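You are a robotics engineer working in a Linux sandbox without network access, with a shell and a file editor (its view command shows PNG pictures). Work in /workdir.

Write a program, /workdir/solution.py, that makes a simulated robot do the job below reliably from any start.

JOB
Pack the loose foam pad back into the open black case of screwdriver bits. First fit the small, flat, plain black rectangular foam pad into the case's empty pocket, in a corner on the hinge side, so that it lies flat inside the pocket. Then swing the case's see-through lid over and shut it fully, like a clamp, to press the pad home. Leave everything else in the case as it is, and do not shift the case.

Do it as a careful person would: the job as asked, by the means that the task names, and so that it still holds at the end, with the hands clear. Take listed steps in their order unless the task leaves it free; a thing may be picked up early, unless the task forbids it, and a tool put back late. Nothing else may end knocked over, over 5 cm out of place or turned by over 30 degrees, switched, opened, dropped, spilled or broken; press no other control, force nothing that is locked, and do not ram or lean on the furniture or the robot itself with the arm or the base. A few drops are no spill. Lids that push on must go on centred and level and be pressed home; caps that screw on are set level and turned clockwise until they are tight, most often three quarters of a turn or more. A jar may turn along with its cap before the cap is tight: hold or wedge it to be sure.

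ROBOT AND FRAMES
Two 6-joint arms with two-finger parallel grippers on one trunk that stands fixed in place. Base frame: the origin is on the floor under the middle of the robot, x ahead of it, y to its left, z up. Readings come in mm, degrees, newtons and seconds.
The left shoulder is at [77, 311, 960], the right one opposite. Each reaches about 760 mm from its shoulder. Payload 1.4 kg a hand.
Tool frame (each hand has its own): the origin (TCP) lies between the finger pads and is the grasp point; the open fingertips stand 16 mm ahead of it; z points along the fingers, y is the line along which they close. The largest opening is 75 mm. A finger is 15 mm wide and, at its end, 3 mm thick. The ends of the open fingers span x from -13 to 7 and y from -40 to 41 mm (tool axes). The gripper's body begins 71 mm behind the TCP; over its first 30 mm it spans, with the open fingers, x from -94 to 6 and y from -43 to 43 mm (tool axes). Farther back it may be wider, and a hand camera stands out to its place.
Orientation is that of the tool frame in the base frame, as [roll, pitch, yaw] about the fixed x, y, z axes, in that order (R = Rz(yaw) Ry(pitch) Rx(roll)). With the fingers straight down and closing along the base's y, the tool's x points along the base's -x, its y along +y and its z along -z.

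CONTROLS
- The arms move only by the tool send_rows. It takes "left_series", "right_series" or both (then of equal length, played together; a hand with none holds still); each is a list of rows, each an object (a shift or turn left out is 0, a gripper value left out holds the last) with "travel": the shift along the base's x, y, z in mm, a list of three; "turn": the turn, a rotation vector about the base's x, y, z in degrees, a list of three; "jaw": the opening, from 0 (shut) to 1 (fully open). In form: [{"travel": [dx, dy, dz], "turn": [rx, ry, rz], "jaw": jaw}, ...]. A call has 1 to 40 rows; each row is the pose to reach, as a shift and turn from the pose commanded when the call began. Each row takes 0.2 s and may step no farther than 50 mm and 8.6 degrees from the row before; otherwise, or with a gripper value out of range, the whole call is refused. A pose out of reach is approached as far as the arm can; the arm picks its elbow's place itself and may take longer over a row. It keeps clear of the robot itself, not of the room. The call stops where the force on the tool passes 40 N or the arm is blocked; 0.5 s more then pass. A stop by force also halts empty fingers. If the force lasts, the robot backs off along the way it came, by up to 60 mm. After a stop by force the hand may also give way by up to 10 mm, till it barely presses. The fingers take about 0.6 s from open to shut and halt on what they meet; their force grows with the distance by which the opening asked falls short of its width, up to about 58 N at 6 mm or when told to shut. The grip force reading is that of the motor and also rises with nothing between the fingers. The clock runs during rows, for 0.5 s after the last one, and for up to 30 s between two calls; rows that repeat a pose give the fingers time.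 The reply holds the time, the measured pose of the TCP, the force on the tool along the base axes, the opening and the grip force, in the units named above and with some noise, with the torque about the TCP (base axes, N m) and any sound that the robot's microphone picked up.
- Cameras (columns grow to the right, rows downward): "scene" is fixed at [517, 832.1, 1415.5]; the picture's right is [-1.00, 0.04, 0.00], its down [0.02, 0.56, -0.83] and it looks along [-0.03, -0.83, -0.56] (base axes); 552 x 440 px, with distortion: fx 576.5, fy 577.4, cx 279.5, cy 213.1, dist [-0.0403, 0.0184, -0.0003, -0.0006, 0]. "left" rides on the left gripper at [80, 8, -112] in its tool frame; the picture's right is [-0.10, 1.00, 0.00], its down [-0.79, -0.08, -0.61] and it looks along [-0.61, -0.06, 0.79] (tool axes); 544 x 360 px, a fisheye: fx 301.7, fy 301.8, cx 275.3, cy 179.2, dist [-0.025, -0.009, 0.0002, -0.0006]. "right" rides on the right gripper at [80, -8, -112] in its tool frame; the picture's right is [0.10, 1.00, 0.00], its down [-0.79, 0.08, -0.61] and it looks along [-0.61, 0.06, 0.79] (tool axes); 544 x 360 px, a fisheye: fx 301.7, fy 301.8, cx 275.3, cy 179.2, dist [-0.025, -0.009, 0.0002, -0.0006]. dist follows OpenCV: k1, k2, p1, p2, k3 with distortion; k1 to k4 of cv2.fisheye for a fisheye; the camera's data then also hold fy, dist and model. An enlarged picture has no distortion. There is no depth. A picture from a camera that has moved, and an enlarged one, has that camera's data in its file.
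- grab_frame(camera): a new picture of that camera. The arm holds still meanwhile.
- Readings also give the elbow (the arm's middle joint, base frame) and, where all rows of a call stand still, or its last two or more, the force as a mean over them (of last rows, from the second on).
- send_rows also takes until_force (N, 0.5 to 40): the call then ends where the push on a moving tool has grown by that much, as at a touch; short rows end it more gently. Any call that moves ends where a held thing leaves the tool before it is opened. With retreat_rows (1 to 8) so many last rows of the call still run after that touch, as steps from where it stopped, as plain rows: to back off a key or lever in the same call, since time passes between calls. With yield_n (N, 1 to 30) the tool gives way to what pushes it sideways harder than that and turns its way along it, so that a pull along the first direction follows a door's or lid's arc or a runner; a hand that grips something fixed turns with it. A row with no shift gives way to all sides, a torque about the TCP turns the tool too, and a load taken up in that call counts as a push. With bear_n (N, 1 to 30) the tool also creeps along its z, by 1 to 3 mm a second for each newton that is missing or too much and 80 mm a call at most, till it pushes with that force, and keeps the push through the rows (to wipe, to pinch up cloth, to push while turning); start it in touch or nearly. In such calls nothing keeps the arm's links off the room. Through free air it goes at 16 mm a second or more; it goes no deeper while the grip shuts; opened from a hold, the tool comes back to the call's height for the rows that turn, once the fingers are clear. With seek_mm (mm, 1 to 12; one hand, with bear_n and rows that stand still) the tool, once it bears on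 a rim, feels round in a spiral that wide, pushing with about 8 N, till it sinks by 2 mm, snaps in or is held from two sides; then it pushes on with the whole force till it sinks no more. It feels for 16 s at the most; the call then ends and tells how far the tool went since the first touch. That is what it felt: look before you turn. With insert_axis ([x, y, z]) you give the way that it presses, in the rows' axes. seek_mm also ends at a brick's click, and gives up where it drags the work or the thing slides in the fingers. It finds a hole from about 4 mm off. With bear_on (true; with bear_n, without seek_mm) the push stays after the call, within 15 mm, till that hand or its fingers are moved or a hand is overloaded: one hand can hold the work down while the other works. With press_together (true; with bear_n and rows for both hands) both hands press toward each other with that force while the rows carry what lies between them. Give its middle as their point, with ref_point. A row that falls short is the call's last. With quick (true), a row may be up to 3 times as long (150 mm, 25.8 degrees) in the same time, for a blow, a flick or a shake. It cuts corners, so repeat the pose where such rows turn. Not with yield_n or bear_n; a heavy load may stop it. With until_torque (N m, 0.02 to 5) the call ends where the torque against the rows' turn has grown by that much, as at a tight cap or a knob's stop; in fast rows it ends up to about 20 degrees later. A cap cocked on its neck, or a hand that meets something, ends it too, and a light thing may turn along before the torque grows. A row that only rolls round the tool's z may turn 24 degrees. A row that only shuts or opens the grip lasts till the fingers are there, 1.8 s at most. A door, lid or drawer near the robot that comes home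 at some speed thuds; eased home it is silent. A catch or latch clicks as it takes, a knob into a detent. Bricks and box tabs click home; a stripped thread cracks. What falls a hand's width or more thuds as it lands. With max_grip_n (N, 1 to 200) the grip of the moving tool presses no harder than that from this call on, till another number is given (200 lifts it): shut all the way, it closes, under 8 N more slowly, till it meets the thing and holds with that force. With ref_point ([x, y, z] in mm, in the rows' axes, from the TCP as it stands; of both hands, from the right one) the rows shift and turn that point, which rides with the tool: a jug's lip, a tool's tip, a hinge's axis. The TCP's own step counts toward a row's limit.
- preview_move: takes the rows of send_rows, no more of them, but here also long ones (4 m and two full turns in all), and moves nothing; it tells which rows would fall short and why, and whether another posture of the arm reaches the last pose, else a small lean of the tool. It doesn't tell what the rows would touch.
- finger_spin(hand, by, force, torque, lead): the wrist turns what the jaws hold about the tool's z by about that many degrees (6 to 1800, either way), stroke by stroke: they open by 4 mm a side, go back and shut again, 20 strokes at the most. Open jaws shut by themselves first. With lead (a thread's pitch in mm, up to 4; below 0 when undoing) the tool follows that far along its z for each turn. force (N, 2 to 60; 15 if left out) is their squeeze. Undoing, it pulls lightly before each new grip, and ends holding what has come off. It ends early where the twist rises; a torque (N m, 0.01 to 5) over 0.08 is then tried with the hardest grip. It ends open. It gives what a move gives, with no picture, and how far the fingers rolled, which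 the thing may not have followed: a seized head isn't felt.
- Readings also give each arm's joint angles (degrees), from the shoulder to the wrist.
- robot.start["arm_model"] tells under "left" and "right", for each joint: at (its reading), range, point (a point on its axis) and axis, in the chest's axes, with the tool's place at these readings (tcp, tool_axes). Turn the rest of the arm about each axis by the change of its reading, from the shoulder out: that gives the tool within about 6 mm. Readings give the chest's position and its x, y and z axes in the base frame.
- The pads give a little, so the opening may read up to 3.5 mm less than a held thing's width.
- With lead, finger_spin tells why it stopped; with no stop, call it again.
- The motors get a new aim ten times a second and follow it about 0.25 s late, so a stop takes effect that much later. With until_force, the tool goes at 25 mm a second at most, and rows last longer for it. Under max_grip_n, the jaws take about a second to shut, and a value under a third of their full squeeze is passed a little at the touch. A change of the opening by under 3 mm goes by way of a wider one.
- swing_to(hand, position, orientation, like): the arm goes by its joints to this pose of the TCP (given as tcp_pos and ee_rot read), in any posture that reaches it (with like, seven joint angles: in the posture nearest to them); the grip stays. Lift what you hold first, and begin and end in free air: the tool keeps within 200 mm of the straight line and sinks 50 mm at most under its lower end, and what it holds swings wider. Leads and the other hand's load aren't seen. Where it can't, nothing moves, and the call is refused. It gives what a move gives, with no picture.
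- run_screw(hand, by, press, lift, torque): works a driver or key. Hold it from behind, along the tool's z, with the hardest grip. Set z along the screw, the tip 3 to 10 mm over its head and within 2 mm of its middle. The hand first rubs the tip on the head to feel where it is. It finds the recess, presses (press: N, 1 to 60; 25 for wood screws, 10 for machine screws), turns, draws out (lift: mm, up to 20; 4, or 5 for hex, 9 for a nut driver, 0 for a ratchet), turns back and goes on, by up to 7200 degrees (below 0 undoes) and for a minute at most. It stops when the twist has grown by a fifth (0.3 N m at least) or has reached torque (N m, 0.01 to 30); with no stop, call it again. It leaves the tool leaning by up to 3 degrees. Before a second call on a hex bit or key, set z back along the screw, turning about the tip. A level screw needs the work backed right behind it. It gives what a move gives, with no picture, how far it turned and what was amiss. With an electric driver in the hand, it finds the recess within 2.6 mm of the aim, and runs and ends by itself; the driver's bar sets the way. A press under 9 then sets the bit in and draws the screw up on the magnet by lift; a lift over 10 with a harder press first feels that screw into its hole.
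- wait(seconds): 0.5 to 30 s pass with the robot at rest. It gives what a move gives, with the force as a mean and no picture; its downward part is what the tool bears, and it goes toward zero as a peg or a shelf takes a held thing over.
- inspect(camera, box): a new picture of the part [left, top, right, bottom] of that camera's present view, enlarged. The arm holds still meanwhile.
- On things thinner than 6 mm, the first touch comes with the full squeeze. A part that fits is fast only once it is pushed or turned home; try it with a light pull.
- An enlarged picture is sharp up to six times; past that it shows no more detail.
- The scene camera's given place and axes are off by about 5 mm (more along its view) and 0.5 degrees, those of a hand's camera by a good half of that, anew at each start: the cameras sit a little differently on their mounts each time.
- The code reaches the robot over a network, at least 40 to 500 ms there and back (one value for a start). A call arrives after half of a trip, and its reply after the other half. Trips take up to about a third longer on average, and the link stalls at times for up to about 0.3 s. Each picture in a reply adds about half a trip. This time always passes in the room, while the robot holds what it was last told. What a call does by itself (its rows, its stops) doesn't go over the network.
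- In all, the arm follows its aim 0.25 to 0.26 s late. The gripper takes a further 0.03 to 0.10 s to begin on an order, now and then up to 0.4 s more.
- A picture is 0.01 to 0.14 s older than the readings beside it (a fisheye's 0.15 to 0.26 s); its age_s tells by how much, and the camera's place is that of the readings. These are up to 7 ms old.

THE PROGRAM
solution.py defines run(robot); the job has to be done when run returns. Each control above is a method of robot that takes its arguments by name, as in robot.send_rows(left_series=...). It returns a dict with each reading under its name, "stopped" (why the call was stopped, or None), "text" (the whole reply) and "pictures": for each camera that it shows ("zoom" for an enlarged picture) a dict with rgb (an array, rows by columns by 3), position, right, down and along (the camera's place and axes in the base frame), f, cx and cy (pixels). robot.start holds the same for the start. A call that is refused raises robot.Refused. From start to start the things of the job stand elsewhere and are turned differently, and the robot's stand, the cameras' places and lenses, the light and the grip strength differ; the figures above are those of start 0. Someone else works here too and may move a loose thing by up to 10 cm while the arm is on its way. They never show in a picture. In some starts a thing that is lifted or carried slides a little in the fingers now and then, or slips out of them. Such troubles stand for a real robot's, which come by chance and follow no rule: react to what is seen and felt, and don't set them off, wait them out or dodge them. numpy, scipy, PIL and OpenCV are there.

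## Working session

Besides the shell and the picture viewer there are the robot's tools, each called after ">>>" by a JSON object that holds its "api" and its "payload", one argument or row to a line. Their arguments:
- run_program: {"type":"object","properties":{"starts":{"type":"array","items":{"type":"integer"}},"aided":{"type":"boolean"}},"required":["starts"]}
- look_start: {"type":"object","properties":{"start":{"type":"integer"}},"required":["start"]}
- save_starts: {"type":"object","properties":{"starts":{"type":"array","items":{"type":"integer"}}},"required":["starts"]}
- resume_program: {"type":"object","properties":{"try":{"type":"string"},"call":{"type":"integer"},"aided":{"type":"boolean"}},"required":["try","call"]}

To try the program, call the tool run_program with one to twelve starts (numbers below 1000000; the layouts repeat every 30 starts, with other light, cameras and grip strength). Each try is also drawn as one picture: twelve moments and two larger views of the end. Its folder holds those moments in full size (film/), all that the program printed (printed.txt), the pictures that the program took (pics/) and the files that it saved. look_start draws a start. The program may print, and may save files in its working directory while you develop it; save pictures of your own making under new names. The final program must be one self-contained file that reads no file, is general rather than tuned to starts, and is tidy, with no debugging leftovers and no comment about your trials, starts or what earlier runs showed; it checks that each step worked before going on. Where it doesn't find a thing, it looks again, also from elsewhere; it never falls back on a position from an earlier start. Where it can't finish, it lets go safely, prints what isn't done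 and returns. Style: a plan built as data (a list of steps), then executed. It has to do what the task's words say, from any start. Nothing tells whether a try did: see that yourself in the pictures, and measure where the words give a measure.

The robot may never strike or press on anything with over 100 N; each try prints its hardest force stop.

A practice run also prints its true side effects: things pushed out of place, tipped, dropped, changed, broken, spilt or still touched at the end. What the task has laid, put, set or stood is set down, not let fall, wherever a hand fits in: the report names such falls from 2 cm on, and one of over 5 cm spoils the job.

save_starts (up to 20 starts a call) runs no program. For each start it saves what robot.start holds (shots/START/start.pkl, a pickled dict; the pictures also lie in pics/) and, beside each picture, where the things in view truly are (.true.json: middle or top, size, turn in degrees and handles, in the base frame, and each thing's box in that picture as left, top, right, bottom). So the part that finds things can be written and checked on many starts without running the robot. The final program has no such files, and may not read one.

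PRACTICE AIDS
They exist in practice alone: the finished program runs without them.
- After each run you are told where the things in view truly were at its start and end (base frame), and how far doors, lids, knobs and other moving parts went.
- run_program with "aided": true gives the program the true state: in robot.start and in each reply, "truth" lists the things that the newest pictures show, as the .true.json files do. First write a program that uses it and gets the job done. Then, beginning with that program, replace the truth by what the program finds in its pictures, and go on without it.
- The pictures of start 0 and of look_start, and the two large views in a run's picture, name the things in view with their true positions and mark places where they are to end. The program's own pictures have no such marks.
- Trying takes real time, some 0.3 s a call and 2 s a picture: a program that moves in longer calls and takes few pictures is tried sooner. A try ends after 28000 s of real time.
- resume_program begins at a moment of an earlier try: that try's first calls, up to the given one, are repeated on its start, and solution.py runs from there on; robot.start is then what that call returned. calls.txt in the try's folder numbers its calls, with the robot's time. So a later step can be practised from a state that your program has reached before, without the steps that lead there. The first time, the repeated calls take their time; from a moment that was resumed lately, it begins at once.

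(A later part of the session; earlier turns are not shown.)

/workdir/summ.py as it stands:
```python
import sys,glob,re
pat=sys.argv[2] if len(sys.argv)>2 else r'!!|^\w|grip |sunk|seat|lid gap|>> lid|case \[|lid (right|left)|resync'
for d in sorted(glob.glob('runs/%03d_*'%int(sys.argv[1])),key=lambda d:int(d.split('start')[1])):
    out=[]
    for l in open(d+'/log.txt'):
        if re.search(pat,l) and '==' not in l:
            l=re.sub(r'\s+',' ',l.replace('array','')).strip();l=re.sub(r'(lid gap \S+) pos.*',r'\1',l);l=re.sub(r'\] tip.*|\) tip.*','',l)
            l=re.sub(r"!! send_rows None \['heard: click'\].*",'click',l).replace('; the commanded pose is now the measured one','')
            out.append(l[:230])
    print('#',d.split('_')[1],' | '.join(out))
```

>>> {"api": "run_program", "payload": {
  "starts": [22,23,24,25,27,28],
  "aided": true
}}

```text
start 22: the program ran to its end; ended at 337 s after 193 calls; force stops 0; side effects: none; picture: runs/024_start22/film.png
truly, at the start (base frame, mm): foam pad middle [423.0, 47.0, 724.0], turned -133.0 degrees; bit case pocket top [542.0, -90.0, 723.0], turned -90.0 degrees; bit case lid middle [607.0, -150.0, 778.0], turned to 123.8 degrees (shut 0.0, open 180.0); square bit middle [483.0, -189.0, 737.0], turned -90.0 degrees; square bit middle [495.0, -197.0, 737.0], turned -90.0 degrees; flat bit middle [495.0, -213.0, 737.0], turned -90.0 degrees; square bit middle [507.0, -189.0, 737.0], turned -90.0 degrees; square bit middle [507.0, -197.0, 737.0], turned -90.0 degrees; flat bit middle [507.0, -213.0, 737.0], turned -90.0 degrees; flat bit middle [507.0, -221.0, 737.0], turned -90.0 degrees; star bit middle [507.0, -157.0, 737.0], turned -90.0 degrees; star bit middle [508.0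, -141.0, 737.0], turned -90.0 degrees; square bit middle [520.0, -197.0, 737.0], turned -90.0 degrees; hex bit middle [520.0, -181.0, 737.0], turned -90.0 degrees; flat bit middle [520.0, -213.0, 737.0], turned -90.0 degrees; flat bit middle [520.0, -221.0, 737.0], turned -90.0 degrees
truly, at the end (base frame, mm): foam pad middle [538.0, -90.0, 737.0], turned 94.0 degrees; bit case pocket top [542.0, -90.0, 723.0], turned -90.0 degrees; bit case lid middle [606.0, -150.0, 778.0], turned to 123.8 degrees (shut 0.0, open 180.0); cross bit middle [532.0, -117.0, 737.0], turned -90.0 degrees; cross bit middle [544.0, -117.0, 737.0], turned -90.0 degrees; cross bit middle [520.0, -117.0, 737.0], turned -90.0 degrees; cross bit middle [556.0, -117.0, 737.0], turned -90.0 degrees; cross bit middle [532.0, -125.0, 737.0], turned -90.0 degrees; cross bit middle [544.0, -125.0, 737.0], turned -90.0 degrees; cross bit middle [507.0, -117.0, 737.0], turned -90.0 degrees; cross bit middle [520.0, -125.0, 737.0], turned -90.0 degrees; cross bit middle [556.0, -125.0, 737.0], turned -90.0 degrees; bit magnetiser middle [497.0, -90.0, 727.0], turned -90.0 degrees; cross bit middle [532.0, -133.0, 737.0], turned -90.0 degrees; cross bit middle [507.0, -125.0, 737.0], turned -90.0 degrees; small opening pick middle [490.0, -89.0, 733.0], turned -90.0 degrees
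truly, parts that move: bit case lid turns from 0 (shut) to 180 (open) degrees: 123.8 at the start, 123.8 to 123.8 on the way, 123.8 at the end
drop at [0, 6, 1]
grip the pad: the pad is not where it should be
bring the pad to the case: the right arm was stopped (stopped in row 25 (right hand): the held thing left the tool; the commanded pose is now the measured one)
grip the pad: the pad sits badly in the fingers
grip the pad: the pad sits badly in the fingers
grip the pad: the pad sits badly in the fingers
dropped (array([-4.,  0., 17.]), 94.0, 30)

start 23: the program ran to its end; ended at 54 s after 41 calls; force stops 0; side effects: none; picture: runs/024_start23/film.png
truly, at the start (base frame, mm): foam pad middle [444.0, 140.0, 724.0], turned 76.0 degrees; bit case pocket top [492.0, -90.0, 723.0], turned -90.0 degrees; bit case lid middle [557.0, -150.0, 778.0], turned to 123.8 degrees (shut 0.0, open 180.0); bit case middle [471.0, -160.0, 731.0], turned -90.0 degrees; small opening pick middle [440.0, -89.0, 733.0], turned -90.0 degrees; bit magnetiser middle [447.0, -90.0, 727.0], turned -90.0 degrees; blue brush middle [320.0, 513.0, 723.0], turned -82.0 degrees; power adapter middle [575.0, -150.0, 749.0], turned 0.0 degrees; plastic spudger middle [360.0, 510.0, 722.0], turned -94.0 degrees; alcohol pad middle [440.0, 500.0, 734.0], turned -90.0 degrees; microfibre cloth middle [374.0, 698.0, 721.0]
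truly, at the end (base frame, mm): foam pad middle [490.0, -75.0, 746.0], turned 90.0 degrees; bit case pocket top [492.0, -90.0, 723.0], turned -90.0 degrees; bit case lid middle [557.0, -150.0, 778.0], turned to 123.8 degrees (shut 0.0, open 180.0); cross bit middle [482.0, -117.0, 737.0], turned -90.0 degrees; cross bit middle [494.0, -117.0, 737.0], turned -90.0 degrees; cross bit middle [470.0, -117.0, 737.0], turned -90.0 degrees; cross bit middle [506.0, -117.0, 737.0], turned -90.0 degrees; cross bit middle [458.0, -117.0, 737.0], turned -90.0 degrees; cross bit middle [482.0, -125.0, 737.0], turned -90.0 degrees; bit magnetiser middle [447.0, -90.0, 727.0], turned -90.0 degrees; cross bit middle [494.0, -125.0, 737.0], turned -90.0 degrees; small opening pick middle [440.0, -89.0, 733.0], turned -90.0 degrees; cross bit middle [470.0, -125.0, 737.0], turned -90.0 degrees; cross bit middle [506.0, -125.0, 737.0], turned -90.0 degrees; cross bit middle [458.0, -125.0, 737.0], turned -90.0 degrees; cross bit middle [445.0, -117.0, 737.0], turned -90.0 degrees
truly, parts that move: bit case lid turns from 0 (shut) to 180 (open) degrees: 123.8 at the start, 123.8 to 123.8 on the way, 123.8 at the end
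drop at [-1, 17, 1]
dropped (array([-2., 15., 26.]), 90.0, 3)

start 24: the program ran to its end; ended at 70 s after 52 calls; force stops 0; side effects: case foam was not pressed home; picture: runs/024_start24/film.png
truly, at the start (base frame, mm): foam pad middle [392.0, 86.0, 724.0], turned -53.0 degrees; bit case pocket top [492.0, -90.0, 723.0], turned -90.0 degrees; bit case lid middle [557.0, -150.0, 778.0], turned to 123.8 degrees (shut 0.0, open 180.0); bit case middle [471.0, -160.0, 731.0], turned -90.0 degrees; small opening pick middle [440.0, -89.0, 733.0], turned -90.0 degrees; bit magnetiser middle [447.0, -90.0, 727.0], turned -90.0 degrees; power adapter middle [575.0, -150.0, 749.0], turned 0.0 degrees
truly, at the end (base frame, mm): foam pad middle [490.0, -60.0, 735.0], turned -90.0 degrees; bit case pocket top [492.0, -90.0, 723.0], turned -90.0 degrees; bit case lid middle [557.0, -150.0, 778.0], turned to 123.8 degrees (shut 0.0, open 180.0); cross bit middle [494.0, -117.0, 737.0], turned -90.0 degrees; cross bit middle [482.0, -117.0, 737.0], turned -90.0 degrees; bit magnetiser middle [447.0, -90.0, 727.0], turned -90.0 degrees; cross bit middle [506.0, -117.0, 737.0], turned -90.0 degrees; cross bit middle [470.0, -117.0, 737.0], turned -90.0 degrees; small opening pick middle [440.0, -89.0, 733.0], turned -90.0 degrees; cross bit middle [494.0, -125.0, 737.0], turned -90.0 degrees; cross bit middle [458.0, -117.0, 737.0], turned -90.0 degrees; cross bit middle [482.0, -125.0, 737.0], turned -90.0 degrees; cross bit middle [506.0, -125.0, 737.0], turned -90.0 degrees; cross bit middle [470.0, -125.0, 737.0], turned -90.0 degrees; cross bit middle [445.0, -117.0, 737.0], turned -90.0 degrees; cross bit middle [458.0, -125.0,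 737.0], turned -90.0 degrees
truly, parts that move: bit case lid turns from 0 (shut) to 180 (open) degrees: 123.8 at the start, 123.8 to 123.8 on the way, 123.8 at the end
drop at [-2, 27, 1]
dropped (array([-2., 30., 15.]), -90.0, 55)

start 25: the program ran to its end; ended at 54 s after 41 calls; force stops 0; side effects: none; picture: runs/024_start25/film.png
truly, at the start (base frame, mm): foam pad middle [462.0, 135.0, 724.0], turned 91.0 degrees; bit case pocket top [492.0, -40.0, 723.0], turned -90.0 degrees; bit case lid middle [557.0, -100.0, 778.0], turned to 123.8 degrees (shut 0.0, open 180.0); square bit middle [433.0, -155.0, 737.0], turned -90.0 degrees; flat bit middle [433.0, -163.0, 737.0], turned -90.0 degrees; square bit middle [433.0, -139.0, 737.0], turned -90.0 degrees; flat bit middle [433.0, -171.0, 737.0], turned -90.0 degrees; square bit middle [445.0, -155.0, 737.0], turned -90.0 degrees; square bit middle [445.0, -147.0, 737.0], turned -90.0 degrees; flat bit middle [445.0, -163.0, 737.0], turned -90.0 degrees; flat bit middle [445.0, -171.0, 737.0], turned -90.0 degrees; hex bit middle [445.0, -131.0, 737.0], turned -90.0 degrees; hex bit middle [445.0, -123.0, 737.0], turned -90.0 degrees; cross bit middle [433.0, -83.0, 737.0], turned -90.0 degrees; star bit middle [445.0, -99.0, 737.0], turned -90.0 degrees; square bit middle [457.0, -155.0, 737.0], turned -90.0 degrees
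truly, at the end (base frame, mm): foam pad middle [493.0, -48.0, 737.0], turned -90.0 degrees; bit case pocket top [492.0, -40.0, 723.0], turned -90.0 degrees; bit case lid middle [557.0, -100.0, 778.0], turned to 123.8 degrees (shut 0.0, open 180.0); cross bit middle [494.0, -67.0, 737.0], turned -90.0 degrees; cross bit middle [482.0, -67.0, 737.0], turned -90.0 degrees; cross bit middle [506.0, -67.0, 737.0], turned -90.0 degrees; cross bit middle [470.0, -67.0, 737.0], turned -90.0 degrees; cross bit middle [494.0, -75.0, 737.0], turned -90.0 degrees; cross bit middle [482.0, -75.0, 737.0], turned -90.0 degrees; cross bit middle [458.0, -67.0, 737.0], turned -90.0 degrees; cross bit middle [506.0, -75.0, 737.0], turned -90.0 degrees; cross bit middle [470.0, -75.0, 737.0], turned -90.0 degrees; bit magnetiser middle [447.0, -40.0, 727.0], turned -90.0 degrees; small opening pick middle [440.0, -39.0, 733.0], turned -90.0 degrees; cross bit middle [494.0, -83.0, 737.0], turned -90.0 degrees; cross bit middle [482.0, -83.0, 737.0], turned -90.0 degrees
truly, parts that move: bit case lid turns from 0 (shut) to 180 (open) degrees: 123.8 at the start, 123.8 to 123.8 on the way, 123.8 at the end
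drop at [-1, 12, 1]
dropped (array([ 1., -8., 17.]), -90.0, 132)

start 27: the program ran to its end; ended at 51 s after 41 calls; force stops 0; side effects: none; picture: runs/024_start27/film.png
truly, at the start (base frame, mm): foam pad middle [505.0, 161.0, 724.0], turned -118.0 degrees; bit case pocket top [542.0, -40.0, 723.0], turned -90.0 degrees; bit case lid middle [607.0, -100.0, 778.0], turned to 123.8 degrees (shut 0.0, open 180.0); blue brush middle [370.0, 563.0, 723.0], turned -82.0 degrees; plastic spudger middle [410.0, 560.0, 722.0], turned -94.0 degrees; small opening pick middle [490.0, -39.0, 733.0], turned -90.0 degrees; bit magnetiser middle [497.0, -40.0, 727.0], turned -90.0 degrees; bit case middle [521.0, -110.0, 731.0], turned -90.0 degrees; alcohol pad middle [490.0, 550.0, 734.0], turned -90.0 degrees; power adapter middle [625.0, -100.0, 749.0], turned 0.0 degrees; microfibre cloth middle [424.0, 748.0, 721.0]
truly, at the end (base frame, mm): foam pad middle [540.0, -9.0, 735.0], turned -90.0 degrees; bit case pocket top [542.0, -40.0, 723.0], turned -90.0 degrees; bit case lid middle [607.0, -100.0, 778.0], turned to 123.8 degrees (shut 0.0, open 180.0); bit magnetiser middle [497.0, -40.0, 727.0], turned -90.0 degrees; small opening pick middle [490.0, -39.0, 733.0], turned -90.0 degrees; cross bit middle [532.0, -67.0, 737.0], turned -90.0 degrees; cross bit middle [520.0, -67.0, 737.0], turned -90.0 degrees; cross bit middle [544.0, -67.0, 737.0], turned -90.0 degrees; cross bit middle [508.0, -67.0, 737.0], turned -90.0 degrees; cross bit middle [556.0, -67.0, 737.0], turned -90.0 degrees; cross bit middle [532.0, -75.0, 737.0], turned -90.0 degrees; cross bit middle [520.0, -75.0, 737.0], turned -90.0 degrees; cross bit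 middle [544.0, -75.0, 737.0], turned -90.0 degrees; cross bit middle [495.0, -67.0, 737.0], turned -90.0 degrees; cross bit middle [508.0, -75.0, 737.0], turned -90.0 degrees; cross bit middle [556.0, -75.0, 737.0], turned -90.0 degrees
truly, parts that move: bit case lid turns from 0 (shut) to 180 (open) degrees: 123.8 at the start, 123.8 to 123.8 on the way, 123.8 at the end
drop at [-2, 33, 1]
dropped (array([-2., 31., 15.]), -90.0, 51)

start 28: the program ran to its end; ended at 715 s after 195 calls; force stops 0; side effects: none; picture: runs/024_start28/film.png
truly, at the start (base frame, mm): foam pad middle [329.0, 181.0, 724.0], turned 135.0 degrees; bit case pocket top [492.0, 10.0, 723.0], turned -90.0 degrees; bit case lid middle [557.0, -50.0, 778.0], turned to 123.8 degrees (shut 0.0, open 180.0); bit case middle [471.0, -60.0, 731.0], turned -90.0 degrees; small opening pick middle [440.0, 11.0, 733.0], turned -90.0 degrees; bit magnetiser middle [447.0, 10.0, 727.0], turned -90.0 degrees; power adapter middle [575.0, -50.0, 749.0], turned 0.0 degrees
truly, at the end (base frame, mm): foam pad middle [483.0, 48.0, 724.0], turned 89.0 degrees; bit case pocket top [492.0, 10.0, 723.0], turned -90.0 degrees; bit case lid middle [557.0, -50.0, 778.0], turned to 123.8 degrees (shut 0.0, open 180.0); alcohol pad middle [440.0, 600.0, 734.0], turned -90.0 degrees; flat bit middle [433.0, -113.0, 737.0], turned -90.0 degrees; solid state drive middle [420.0, -700.0, 727.0], turned -92.0 degrees; square bit middle [433.0, -97.0, 737.0], turned -90.0 degrees; laptop battery middle [330.0, -740.0, 728.0], turned -89.0 degrees; square bit middle [433.0, -89.0, 737.0], turned -90.0 degrees; hex bit middle [433.0, -81.0, 737.0], turned -90.0 degrees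; hex bit middle [433.0, -73.0, 737.0], turned -90.0 degrees; star bit middle [433.0, -57.0, 737.0], turned -90.0 degrees
truly, parts that move: bit case lid turns from 0 (shut) to 180 (open) degrees: 123.8 at the start, 123.8 to 123.8 on the way, 123.8 at the end
drop at [-2, 22, 1]
grip the pad: the pad sits badly in the fingers
lower the pad into the pocket: the pad has slipped out
bring the pad to the case: the pad has slipped out
reach for the pad: neither hand can reach the pad
reach for the pad: neither hand can reach the pad
reach for the pad: neither hand can reach the pad
reach for the pad: neither hand can reach the pad
reach for the pad: neither hand can reach the pad
reach for the pad: neither hand can reach the pad
reach for the pad: neither hand can reach the pad
reach for the pad: neither hand can reach the pad
Not done: find the case; find the pad; reach for the pad; grip the pad; bring the pad to the case; lower the pad into the pocket; let go of the pad; see that the pad lies flat; swing the lid over; shut the lid fully
```

```bash
cd /workdir && mkdir -p bak && cp -r src bak/src_024; python summ.py 24 '!!|^\w|grip |case \[|slide' | cut -c1-1700; grep -v settle runs/024_start24/log.txt | sed -n 4,26p | cut -c1-160
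```

```text
# start22 grip right 20 True | grip the pad: the pad is not where it should be | grip right 20 True | grip along 0.6 height 2.9 cant 1.9 gap 30.3 force 10.8 | !! send_rows stopped in row 25 (right hand): the held thing left the tool [] t 91.7 [([482.9, -20.5, 775.9], 19.2)] {'name': 'foam pad', 'centre': [484.0, -21.0, 724.0], 'size': [31.0, 39.0, 9.0], 'yaw': 92.0, 'tilt': 0, 'foot_top | bring the pad to the case: the right arm was stopped (stopped in row 25 (right hand): the held thing left the tool) | grip right 20 True | grip along 2.1 height 2.3 cant 0.3 gap 30.2 force 11.2 | grip the pad: the pad sits badly in the fingers | grip right 20 True | grip along 2.9 height 1.2 cant 1.1 gap 30.2 force 12.3 | grip the pad: the pad sits badly in the fingers | grip right 20 True | grip along 1.8 height 2.1 cant 0.6 gap 30.2 force 13.4 | grip the pad: the pad sits badly in the fingers | grip right 20 True | grip along 2.4 height 2.5 cant 1.4 gap 30.3 force 11.6 | grip along 2.5 height 2.5 cant 1.7 gap 30.3 force 11.1 | case [541.24 -85.74 720.16] skew [-1.9 0.02 0.74] | slide -0.15 | slide -0.40
# start23 grip left 32 True | grip along 0.1 height 4.1 cant 1.3 gap 30.7 force 7.3 | grip along 0.7 height 7.6 cant 2.8 gap 30.7 force 7.0 | case [491.94 -96.38 720.49] skew [ 3.73 0.76 -4.76] | slide -0.21 | slide -0.16
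# start24 grip right 20 True | grip right 20 True | grip along -0.7 height 3.8 cant 1.4 gap 30.2 force 11.6 | grip along -0.6 height 3.8 cant 1.8 gap 30.2 force 11.9 | case [494.54 -84.61 722.2 ] skew [-0.04 1.66 4.58] | slide -0.01 | slide -0.05
# start25 grip left 26 True | grip along 1.0 height 4.5 cant 0.0 gap 30.2 force 13.0 | grip along 1.4 height 3.9 cant 2.0 gap 30.2 force 12.2 | case [491.14 -50.57 723.62] skew [0.38 2. 3.55] | slide -1.76 | slide -0.01
# start27 grip left 35 True | grip along 2.8 height 4.1 cant 1.0 gap 30.2 force 13.6 | grip along 2.9 height 3.5 cant 0.8 gap 30.2 force 14.5 | case [540.43 -48.73 725.22] skew [0.46 1.62 3.07] | slide -0.21 | slide -0.19
# start28 grip right 20 True | grip along 0.6 height 1.5 cant 0.0 gap 30.5 force 8.3 | grip the pad: the pad sits badly in the fingers | grip left 20 True | grip along 1.8 height 4.1 cant 0.0 gap 30.4 force 8.6 | grip along 1.7 height 7.5 cant 0.0 gap 30.3 force 7.6 | case [491.56 9.31 717.06] skew [ 2.48 -1.75 -0.14] | !! send_rows stopped in row 9 (left hand): the held thing left the tool [] t 118.9 [([483.2, 49.4, 776.5], 19.7)] {'name': 'foam pad', 'centre': [483.0, 48.0, 724.0], 'size': [31.0, 39.0, 9.0], 'yaw': 89.0, 'tilt': 0, 'foot_top_z' | lower the pad into the pocket: the pad has slipped out | bring the pad to the case: the pad has slipped out | reach for the pad: neither hand can reach the pad | reach for the pad: neither hand can reach the pad | reach for the pad: neither hand can reach the pad | reach for the pad: neither hand can reach the pad | reach for the pad: neither hand can reach the pad | reach for the pad: neither hand can reach the pad | reach for the pad: neither hand can reach the pad | reach for the pad: neither hand can reach the pad | Not done: find the case; find the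 pad; reach for the pad; grip the pad; bring the pad to the case; lower the pad into the pocket; let go of the pad; see that the pad lies flat; swing the lid over; shut the lid fully
    == find the pad
  spot pad pos [392.41  85.39 717.78] rot [-0.09  0.37] hd 36.9 share 1.00
    == reach for the pad
    grip right 20 True
    travel left 0.0 0.0 11
    travel right 0.0 0.0 10
  fingers pos [362.05  61.81 798.75] rot [-177.23    0.03] hd -143.2 share 0.99
  spot pad pos [384.77   6.24 729.89] rot [ 0.   -1.78] hd 30.9 share 1.00
    grip right 20 True
    travel right 0.0 0.0 4
  fingers pos [351.69 -12.08 804.3 ] rot [-176.94    0.08] hd -148.9 share 0.96
  spot pad pos [389.25   2.07 728.05] rot [ 0.02 -0.18] hd 30.7 share 1.00
    == grip the pad
  fingers pos [387.49  -0.33 761.79] rot [-177.3     0.01] hd -149.4 share 0.99
  track pad pos [388.18   5.07 727.92] rot [-0.06 -0.02] hd 30.7 share 1.00
  track pad pos [386.85   7.33 729.1 ] rot [-0.09 -0.19] hd 30.9 share 1.00
  track pad pos [386.66   7.36 728.83] rot [ 0.01 -0.08] hd 30.9 share 1.00
  track pad pos [386.63   5.78 729.26] rot [0.25 0.42] hd 30.6 share 1.00
    grip along -0.7 height 3.8 cant 1.4 gap 30.2 force 11.6
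    == bring the pad to the case
    travel right 0.0 0.0 7
  track pad pos [439.09 -24.34 762.46] rot [0.03 0.25] hd 0.4 share 1.00
    grip along -0.6 height 3.8 cant 1.8 gap 30.2 force 11.9
```

```bash
cd /workdir && grep -v 'settle\|fingers\|spot\|label\|travel\|==' runs/024_start22/log.txt | cut -c1-130 | head -48
```

```text
    grip right 20 True
  track pad pos [428.1   44.62 723.01] rot [0.01 0.01] hd 135.8 share 0.00
grip the pad: the pad is not where it should be
    grip right 20 True
  track pad pos [409.55  -4.01 724.83] rot [0.19 4.26] hd 138.6 share 1.00
  track pad pos [407.26  -0.98 726.61] rot [-0.15  1.64] hd 138.6 share 1.00
  track pad pos [406.05  -1.44 727.56] rot [-0.31  0.01] hd 138.7 share 1.00
    grip along 0.6 height 2.9 cant 1.9 gap 30.3 force 10.8
  !! send_rows stopped in row 25 (right hand): the held thing left the tool; the commanded pose is now the measured one [] t 91.7 
bring the pad to the case: the right arm was stopped (stopped in row 25 (right hand): the held thing left the tool; the commanded 
    resync [-0.69  1.9  -2.46 -0.21  0.64  0.33]
    grip right 20 True
  track pad pos [483.35 -18.73 725.69] rot [-0.01 -0.03] hd 1.4 share 1.00
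  track pad pos [483.23 -18.34 725.95] rot [ 0.09 -0.04] hd 1.5 share 1.00
  track pad pos [483.52 -20.27 726.8 ] rot [-0.37  0.46] hd 1.9 share 1.00
    grip along 2.1 height 2.3 cant 0.3 gap 30.2 force 11.2
    grip right 20 True
  track pad pos [484.07 -20.41 725.7 ] rot [ 0.04 -0.09] hd 1.3 share 1.00
  track pad pos [484.27 -20.58 726.23] rot [ 0.04 -0.1 ] hd 1.2 share 1.00
  track pad pos [484.27 -20.69 725.74] rot [-0.02  0.07] hd 1.2 share 1.00
  track pad pos [484.44 -22.7  727.24] rot [-0.5   0.56] hd 1.2 share 1.00
    grip along 2.9 height 1.2 cant 1.1 gap 30.2 force 12.3
    grip right 20 True
  track pad pos [483.68 -24.09 725.79] rot [-0.05 -0.09] hd 0.8 share 1.00
  track pad pos [484.46 -23.7  726.77] rot [ 0.08 -0.17] hd 0.8 share 1.00
  track pad pos [484.11 -23.42 726.78] rot [0.02 0.03] hd 0.8 share 1.00
  track pad pos [484.21 -25.31 726.74] rot [-0.8   0.46] hd 0.9 share 1.00
    grip along 1.8 height 2.1 cant 0.6 gap 30.2 force 13.4
    grip right 20 True
  track pad pos [482.49 -26.35 725.5 ] rot [-0.04 -0.09] hd 0.4 share 1.00
  track pad pos [482.4  -25.93 726.25] rot [ 0.05 -0.09] hd 0.3 share 1.00
  track pad pos [481.84 -24.82 726.63] rot [ 0.02 -0.06] hd 0.5 share 1.00
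  track pad pos [482.16 -26.84 726.67] rot [0.96 0.83] hd 0.4 share 1.00
    grip along 2.4 height 2.5 cant 1.4 gap 30.3 force 11.6
  track pad pos [486.42 -22.45 757.22] rot [-0.07  0.35] hd 0.3 share 1.00
    grip along 2.5 height 2.5 cant 1.7 gap 30.3 force 11.1
    case [541.24 -85.74 720.16] skew [-1.9   0.02  0.74]
    slide -0.15
  track case pos [542.88 -88.87 719.9 ] rot [-0.04 -0.37] hd -0.2 share 0.78
  >> rel [-6.28 43.03 31.27] [-0.07  0.49  0.18] true (array([-6. , 43. , 29.5]), 90.0, 1)
    slide -0.40
  track case pos [543.12 -88.94 720.59] rot [-0.08 -0.06] hd -0.0 share 0.89
  >> rel [-2.23  5.19 31.2 ] [ 0.01  0.54 -0.31] true (array([-2. ,  5. , 29.5]), 89.0, 2)
  dropped pos [543.05 -88.88 720.57] rot [0. 0.] hd -0.1 share 0.00
```

```bash
cd /workdir; ls; wc -l src/*.py; cat src/a_head.py src/b_geom.py src/c_view.py
```

```text
__pycache__
a0.txt
a1.txt
bak
caseset.pkl
dev.py
devsol.py
drops.json
dropsol.py
ed.py
exp_grasp.py
fit1.pkl
fit1.py
fit2.pkl
fit2.py
kin.py
lib.py
locks
mkset.py
mkset.txt
mont.py
pics
runs
shots
show.py
solution.py
src
start0
summ.py
t1.py
t10.py
t11.py
t12.py
t13.py
t14.py
t15.py
t16.py
t17.py
t18.py
t19.py
t2.py
t20.py
t21.py
t22.py
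t23.py
t24.py
t25.py
t26.py
t27.py
t28.py
t29.py
t3.py
t30.py
t4.py
t5.py
t6.py
t7.py
t8.py
t9.py
   62 src/a_head.py
   64 src/b_geom.py
  152 src/c_view.py
   85 src/d_models.py
   42 src/e_find.py
  195 src/g_arm.py
  128 src/h_look.py
  117 src/i_route.py
  380 src/j_job.py
 1225 total
"""Pack the foam pad into the bit case and shut the lid.

Units are mm, degrees and newtons. The case's frame has its origin on the table under the
middle of the empty pocket, x toward the hinge, y away from the bits and z up.
"""
from collections import namedtuple

import cv2
import numpy as np
from scipy.ndimage import map_coordinates
from scipy.spatial.transform import Rotation

TABLE_Z = 720.0
WORK_AREA = ((250.0, 720.0), (-330.0, 430.0))

PAD_HALF = np.array([19.5, 15.5, 4.5])
PAD_ROUNDING = 2.0

CASE_X, CASE_Y, CASE_CORNER = (-70.0, 25.0), (-140.0, 20.0), 11.5
CASE_MIDDLE = (-22.5, -30.0, 15.0)
RIM_Z, FLOOR_Z, WALL, BEVEL = 22.0, 3.0, 3.0, 1.0
CROSS_DIVIDER_X, LONG_DIVIDER_Y, DIVIDER_Z = (-24.5, -20.5), (-20.7, -17.3), 21.5
LABEL_X, LABEL_Y, LABEL_Z = (-39.5, -27.2), (-11.3, 11.0), 12.5

HINGE = np.array([27.0, -60.0, 22.0])
LID_LENGTH, LID_DEPTH, LID_OPEN = 97.0, 14.0, 124.0

LID_PROP = ((62.0, -118.0, 0.0), (104.0, -2.0, 55.0))
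BITS_Y, BITS_Z = -24.0, 31.0

TIP_CORNER = np.array([6.5, 0.0, 16.0])
GRIP_X, TIP_HEIGHT, APPROACH_GAP = -2.5, 5.0, 48.0
PAD_VIEW = (35.0, 55.0)
GRIP_FORCE, RELEASE_GAP = 10.0, 34.5
POCKET_MOUTH, SEATED_Z = np.array([-0.35, 0.15, 23.2]), 13.5
LOOKOUTS = ((350.0, 200.0, 900.0), (400.0, 60.0, 900.0))
LID_GRASP_Y, LID_OVERLAP, LID_ROOM = -75.0, 22.0, 12.0
LID_CRADLE_GAP, LID_LEFT_AT, LID_VIEW = 36.0, 34.0, (-60.0, -12.0, 40.0)
LID_LEANS = (8, 12, 16, 20, 24, 27, 30)
HOVER = 3.5
PRESS_SPOT, PRESS_LEAN, PRESS_FORCES = (-57.0, -60.0, 36.0), 25.0, (6.0, 14.0, 25.0)
SHUT_GAP = 4.0
ELBOW_PLANNED, ELBOW_LEAST = 52.0, 34.0
MAX_SETBACKS = 10
CARRY_HEIGHT = 34.0
BESIDE_CASE, RELAY_PLACE = (-50.0, 70.0, CARRY_HEIGHT), (-60.0, 90.0, 0.0)
INSERT_LEANS, RELAY_LEANS = (20, 23, 26, 29, 32, 35, 38), (20, 14, 26, 8, 32, 38)

FINGER_SECTIONS = ((16.0, (-3.5, 6.5), (0.0, 2.8)), (-11.0, (-29.0, 7.0), (0.5, 7.5)),
                   (-60.0, (-65.0, 8.0), (1.0, 28.0)))
MAX_GAP, MAX_ROWS = 75.0, 40
REST_PLACE = (300.0, 400.0, 985.0)
JOINT_MARGIN, ELBOW = 4.0, 2
JOINT_DRAG = np.array([0.18, 0.75, 0.25, 0.32, 0.32, 0.25])

UP = np.array([0.0, 0.0, 1.0])


class Unfinished(Exception):
    """A step could not be completed."""


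# ---------------------------------------------------------------- geometry

def turn(x=0.0, y=0.0, z=0.0):
    """Rotation by these angles about the fixed x, y and z axes, in that order."""
    return Rotation.from_euler("xyz", [x, y, z], degrees=True).as_matrix()


def turn_vector(rot):
    return np.degrees(cv2.Rodrigues(rot)[0][:, 0])


def turn_by(vector):
    return cv2.Rodrigues(np.radians(vector))[0]


def unit(v):
    return v / np.linalg.norm(v, axis=-1, keepdims=True)


def grid(*axes):
    """All combinations of the given values, one to a row."""
    return np.stack(np.meshgrid(*axes, indexing="ij"), -1).reshape(-1, len(axes)).astype(float)


class Pose:
    """A rigid placement: calling it maps points, @ chains placements."""

    def __init__(self, pos=(0.0, 0.0, 0.0), rot=np.eye(3)):
        self.pos, self.rot = np.array(pos, float), np.array(rot, float)

    def __call__(self, points):
        return np.asarray(points, float) @ self.rot.T + self.pos

    def __matmul__(self, other):
        return Pose(self(other.pos), self.rot @ other.rot)

    def inverse(self):
        return Pose(-self.rot.T @ self.pos, self.rot.T)

    def shifted(self, shift):
        return Pose(self.pos + shift, self.rot)

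    def offset_to(self, other):
        """Shift and rotation vector that lead to the other pose."""
        return np.r_[other.pos - self.pos, turn_vector(other.rot @ self.rot.T)]

    def moved(self, offset):
        return Pose(self.pos + offset[:3], turn_by(offset[3:]) @ self.rot)

    def way_to(self, other, stride, swing=6.0):
        """Evenly spaced poses on the straight way to the other pose, that one included."""
        offset = self.offset_to(other)
        count = int(max(np.linalg.norm(offset[:3]) / stride, np.linalg.norm(offset[3:]) / swing)) + 1
        return [self.moved(offset * (k + 1) / count) for k in range(count)]

    @property
    def heading(self):
        return float(np.degrees(np.arctan2(self.rot[1, 0], self.rot[0, 0])))

    @property
    def slant(self):
        return float(np.degrees(np.arccos(np.clip(self.rot[2, 2], -1, 1))))


# ---------------------------------------------------------------- pictures

class View:
    """A picture with its camera, and a mask of what is known to hide the scene."""

    def __init__(self, picture):
        self.data = picture
        self.rgb = np.asarray(picture["rgb"], np.float32)
        self.gray = cv2.GaussianBlur(self.rgb.mean(2), (0, 0), 0.6)
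        self.camera = Pose(picture["position"],
                           np.column_stack([picture[k] for k in ("right", "down", "along")]))
        self.focal = picture["f"]
        self.clear = np.zeros(self.gray.shape, np.uint8)
        self.clear[2:-2, 2:-2] = 1

    def pixels(self, points):
        x, y, z = np.moveaxis((points - self.camera.pos) @ self.camera.rot, -1, 0)
        k = self.data.get("dist")
        if self.data.get("model") == "fisheye":
            r = np.hypot(x, y) + 1e-9
            a = np.minimum(np.arctan2(r, z), 1.4)
            scale = a * (1 + k[0] * a**2 + k[1] * a**4 + k[2] * a**6 + k[3] * a**8) / r
        else:
            scale = 1 / np.maximum(z, 1e-3)
            if k is not None:
                r2 = np.minimum((x * x + y * y) * scale**2, 1.0)
                scale = scale * (1 + k[0] * r2 + k[1] * r2**2)
        return np.stack([self.data["cx"] + self.focal * scale * x,
                         self.data["cy"] + self.data.get("fy", self.focal) * scale * y], -1)

    def sample(self, points, image=None):
        uv = self.pixels(points)
        return map_coordinates(self.gray if image is None else image, [uv[..., 1], uv[..., 0]],
                               order=1, mode="nearest")

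    def sees(self, points):
        uv = self.pixels(points)
        return map_coordinates(self.clear, [uv[..., 1], uv[..., 0]], order=0) > 0

    def hide(self, corners, margin):
        """Marks the picture of the convex body with these corners as hidden."""
        between = (corners[:, None] + corners[None]).reshape(-1, 3) / 2
        hull = cv2.convexHull(np.clip(self.pixels(between), -3000, 3000).astype(np.int32))
        depth = np.linalg.norm(corners - self.camera.pos, axis=1).mean()
        cv2.fillConvexPoly(self.clear, hull, 0)
        cv2.polylines(self.clear, [hull], True, 0, max(1, int(2 * margin * self.focal / depth)))


def edge_rows(points, tangents, bright, contrast, sigma):
    """Edge samples: place, direction, the brighter side, least contrast, uncertainty."""
    count = len(points)
    return np.column_stack([points, np.broadcast_to(tangents, (count, 3)),
                            np.broadcast_to(bright, (count, 3)),
                            np.full(count, contrast), np.full(count, sigma)])


def line_edge(start, end, bright, contrast, sigma, spacing=1.5):
    start, end = np.array(start, float), np.array(end, float)
    count = max(2, int(np.linalg.norm(end - start) / spacing))
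    steps = (np.arange(count)[:, None] + 0.5) / count
    return edge_rows(start + steps * (end - start), unit(end - start), bright, contrast, sigma)


def silhouette(corners, rounding, eye, contrast, sigma, spacing):
    """Outline of a dark convex body, the hull of its corners grown by the rounding."""
    middle = corners.mean(0)
    ahead = unit(middle - eye)
    side = unit(np.cross(ahead, [0.31, 0.52, 0.09]))
    rays = corners - eye
    flat = rays @ np.column_stack([side, np.cross(ahead, side)]) / (rays @ ahead)[:, None]
    starts = corners[cv2.convexHull(flat.astype(np.float32), returnPoints=False)[:, 0]]
    spans = np.roll(starts, -1, 0) - starts
    lengths = np.linalg.norm(spans, axis=1)
    outward = unit(np.cross(spans, starts - eye))
    outward *= np.sign(((starts - middle) * outward).sum(1))[:, None]
    counts = np.maximum(1, np.round(lengths / spacing)).astype(int)
    which = np.repeat(np.arange(len(starts)), counts)
    steps = np.concatenate([(np.arange(n) + 0.5) / n for n in counts])[:, None]
    points = starts[which] + steps * spans[which] + rounding * outward[which]
    return edge_rows(points, unit(spans)[which], outward[which], contrast, sigma)


def find_edges(view, rows, pose, reach):
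    """Searches the picture across each edge sample.

    Gives the samples' places, search directions, offsets found (NaN where there is no
    edge) and uncertainties, for the samples that are in view.
    """
    points, tangents = pose(rows[:, :3]), rows[:, 3:6] @ pose.rot.T
    rays = points - view.camera.pos
    across = unit(np.cross(tangents, rays))
    across *= np.sign((across * (rows[:, 6:9] @ pose.rot.T)).sum(1) + 1e-9)[:, None]
    pixel = np.linalg.norm(rays, axis=1) / view.focal
    seen = view.sees(points) & view.sees(points + 3 * pixel[:, None] * across)
    points, tangents, across, pixel, rows = (a[seen] for a in (points, tangents, across, pixel, rows))
    if not len(points):
        return points, across, pixel, pixel
    step = max(0.6 * np.median(pixel), reach / 24)
    offsets = step * np.arange(-int(reach / step) - 4, int(reach / step) + 5)
    line = points[:, None] + offsets[None, :, None] * across[:, None]
    profile = sum(view.sample(line + (k * 1.5 * pixel[:, None] * tangents)[:, None])
                  for k in (-1, 0, 1)) / 3
    rise = profile[:, 4:] - profile[:, :-4]
    offsets = offsets[2:-2]
    peaks = (rise[:, 1:-1] >= rise[:, :-2]) & (rise[:, 1:-1] >= rise[:, 2:])
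    near = np.exp(-0.5 * (offsets[1:-1] / (reach + step)) ** 2)
    best = np.argmax(peaks * rise[:, 1:-1] * near, axis=1) + 1
    index = np.arange(len(points))
    before, top, after = (rise[index, best + k] for k in (-1, 0, 1))
    found = offsets[best] + step * 0.5 * (before - after) / np.minimum(before - 2 * top + after, -1e-6)
    level = profile[index, best + 2] + 8
    good = peaks[index, best - 1] & (top / level > rows[:, 9])
    return points, across, np.where(good, found, np.nan), np.hypot(rows[:, 10], 0.3 * pixel)


def edge_offset(view, rows, pose, reach):
    """How far a straight edge lies from its samples, or NaN if the view shows no such edge."""
    found = find_edges(view, rows, pose, reach)[2]
    sound = found[~np.isnan(found)]
    agreeing = np.abs(sound - np.median(sound)) < 0.6 if len(sound) else sound
    return np.median(sound) if agreeing.sum() > 0.6 * len(rows) else np.nan


def fit_pose(views, outline, start, spread, reaches, pivot=(0, 0, 0)):
    """Fits a body's edges to the views, searching less far in each round.

    The spread tells how far the pose may lie from the start, in mm and degrees along the
    base's axes. Gives the pose and the share of the edges in view that agree with it.
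    """
    to_pivot = Pose(pivot)
    anchor = pose = start @ to_pivot
    prior = np.diag(1 / np.asarray(spread, float) ** 2)
    share = 0.0
    for reach in reaches:
        body = pose @ to_pivot.inverse()
        parts = [find_edges(v, outline(body.inverse()(v.camera.pos)), body, reach) for v in views]
        points, across, found, sigma = (np.concatenate(a) for a in zip(*parts))
        good = ~np.isnan(found)
        if good.sum() < 8:
            return body, 0.0
        jac = np.hstack([across, np.radians(np.cross(points - pose.pos, across))])[good]
        found, sigma = found[good], sigma[good]
        pull, change = prior @ pose.offset_to(anchor), np.zeros(6)
        for tolerance in reach * np.array([1, 0.6, 0.4, 0.25, 0.2, 0.2]):
            scale = np.hypot(sigma, tolerance)
            weight = 1 / (4 * scale**2 * (1 + ((found - jac @ change) / scale) ** 2) ** 2)
            change = np.linalg.solve(jac.T * weight @ jac + prior, jac.T @ (weight * found) + pull)
        pose = pose.moved(change)
        share = np.sum(np.abs(found - jac @ change) < 2 * sigma + 0.15) / len(good)
    return pose @ to_pivot.inverse(), float(share)
```

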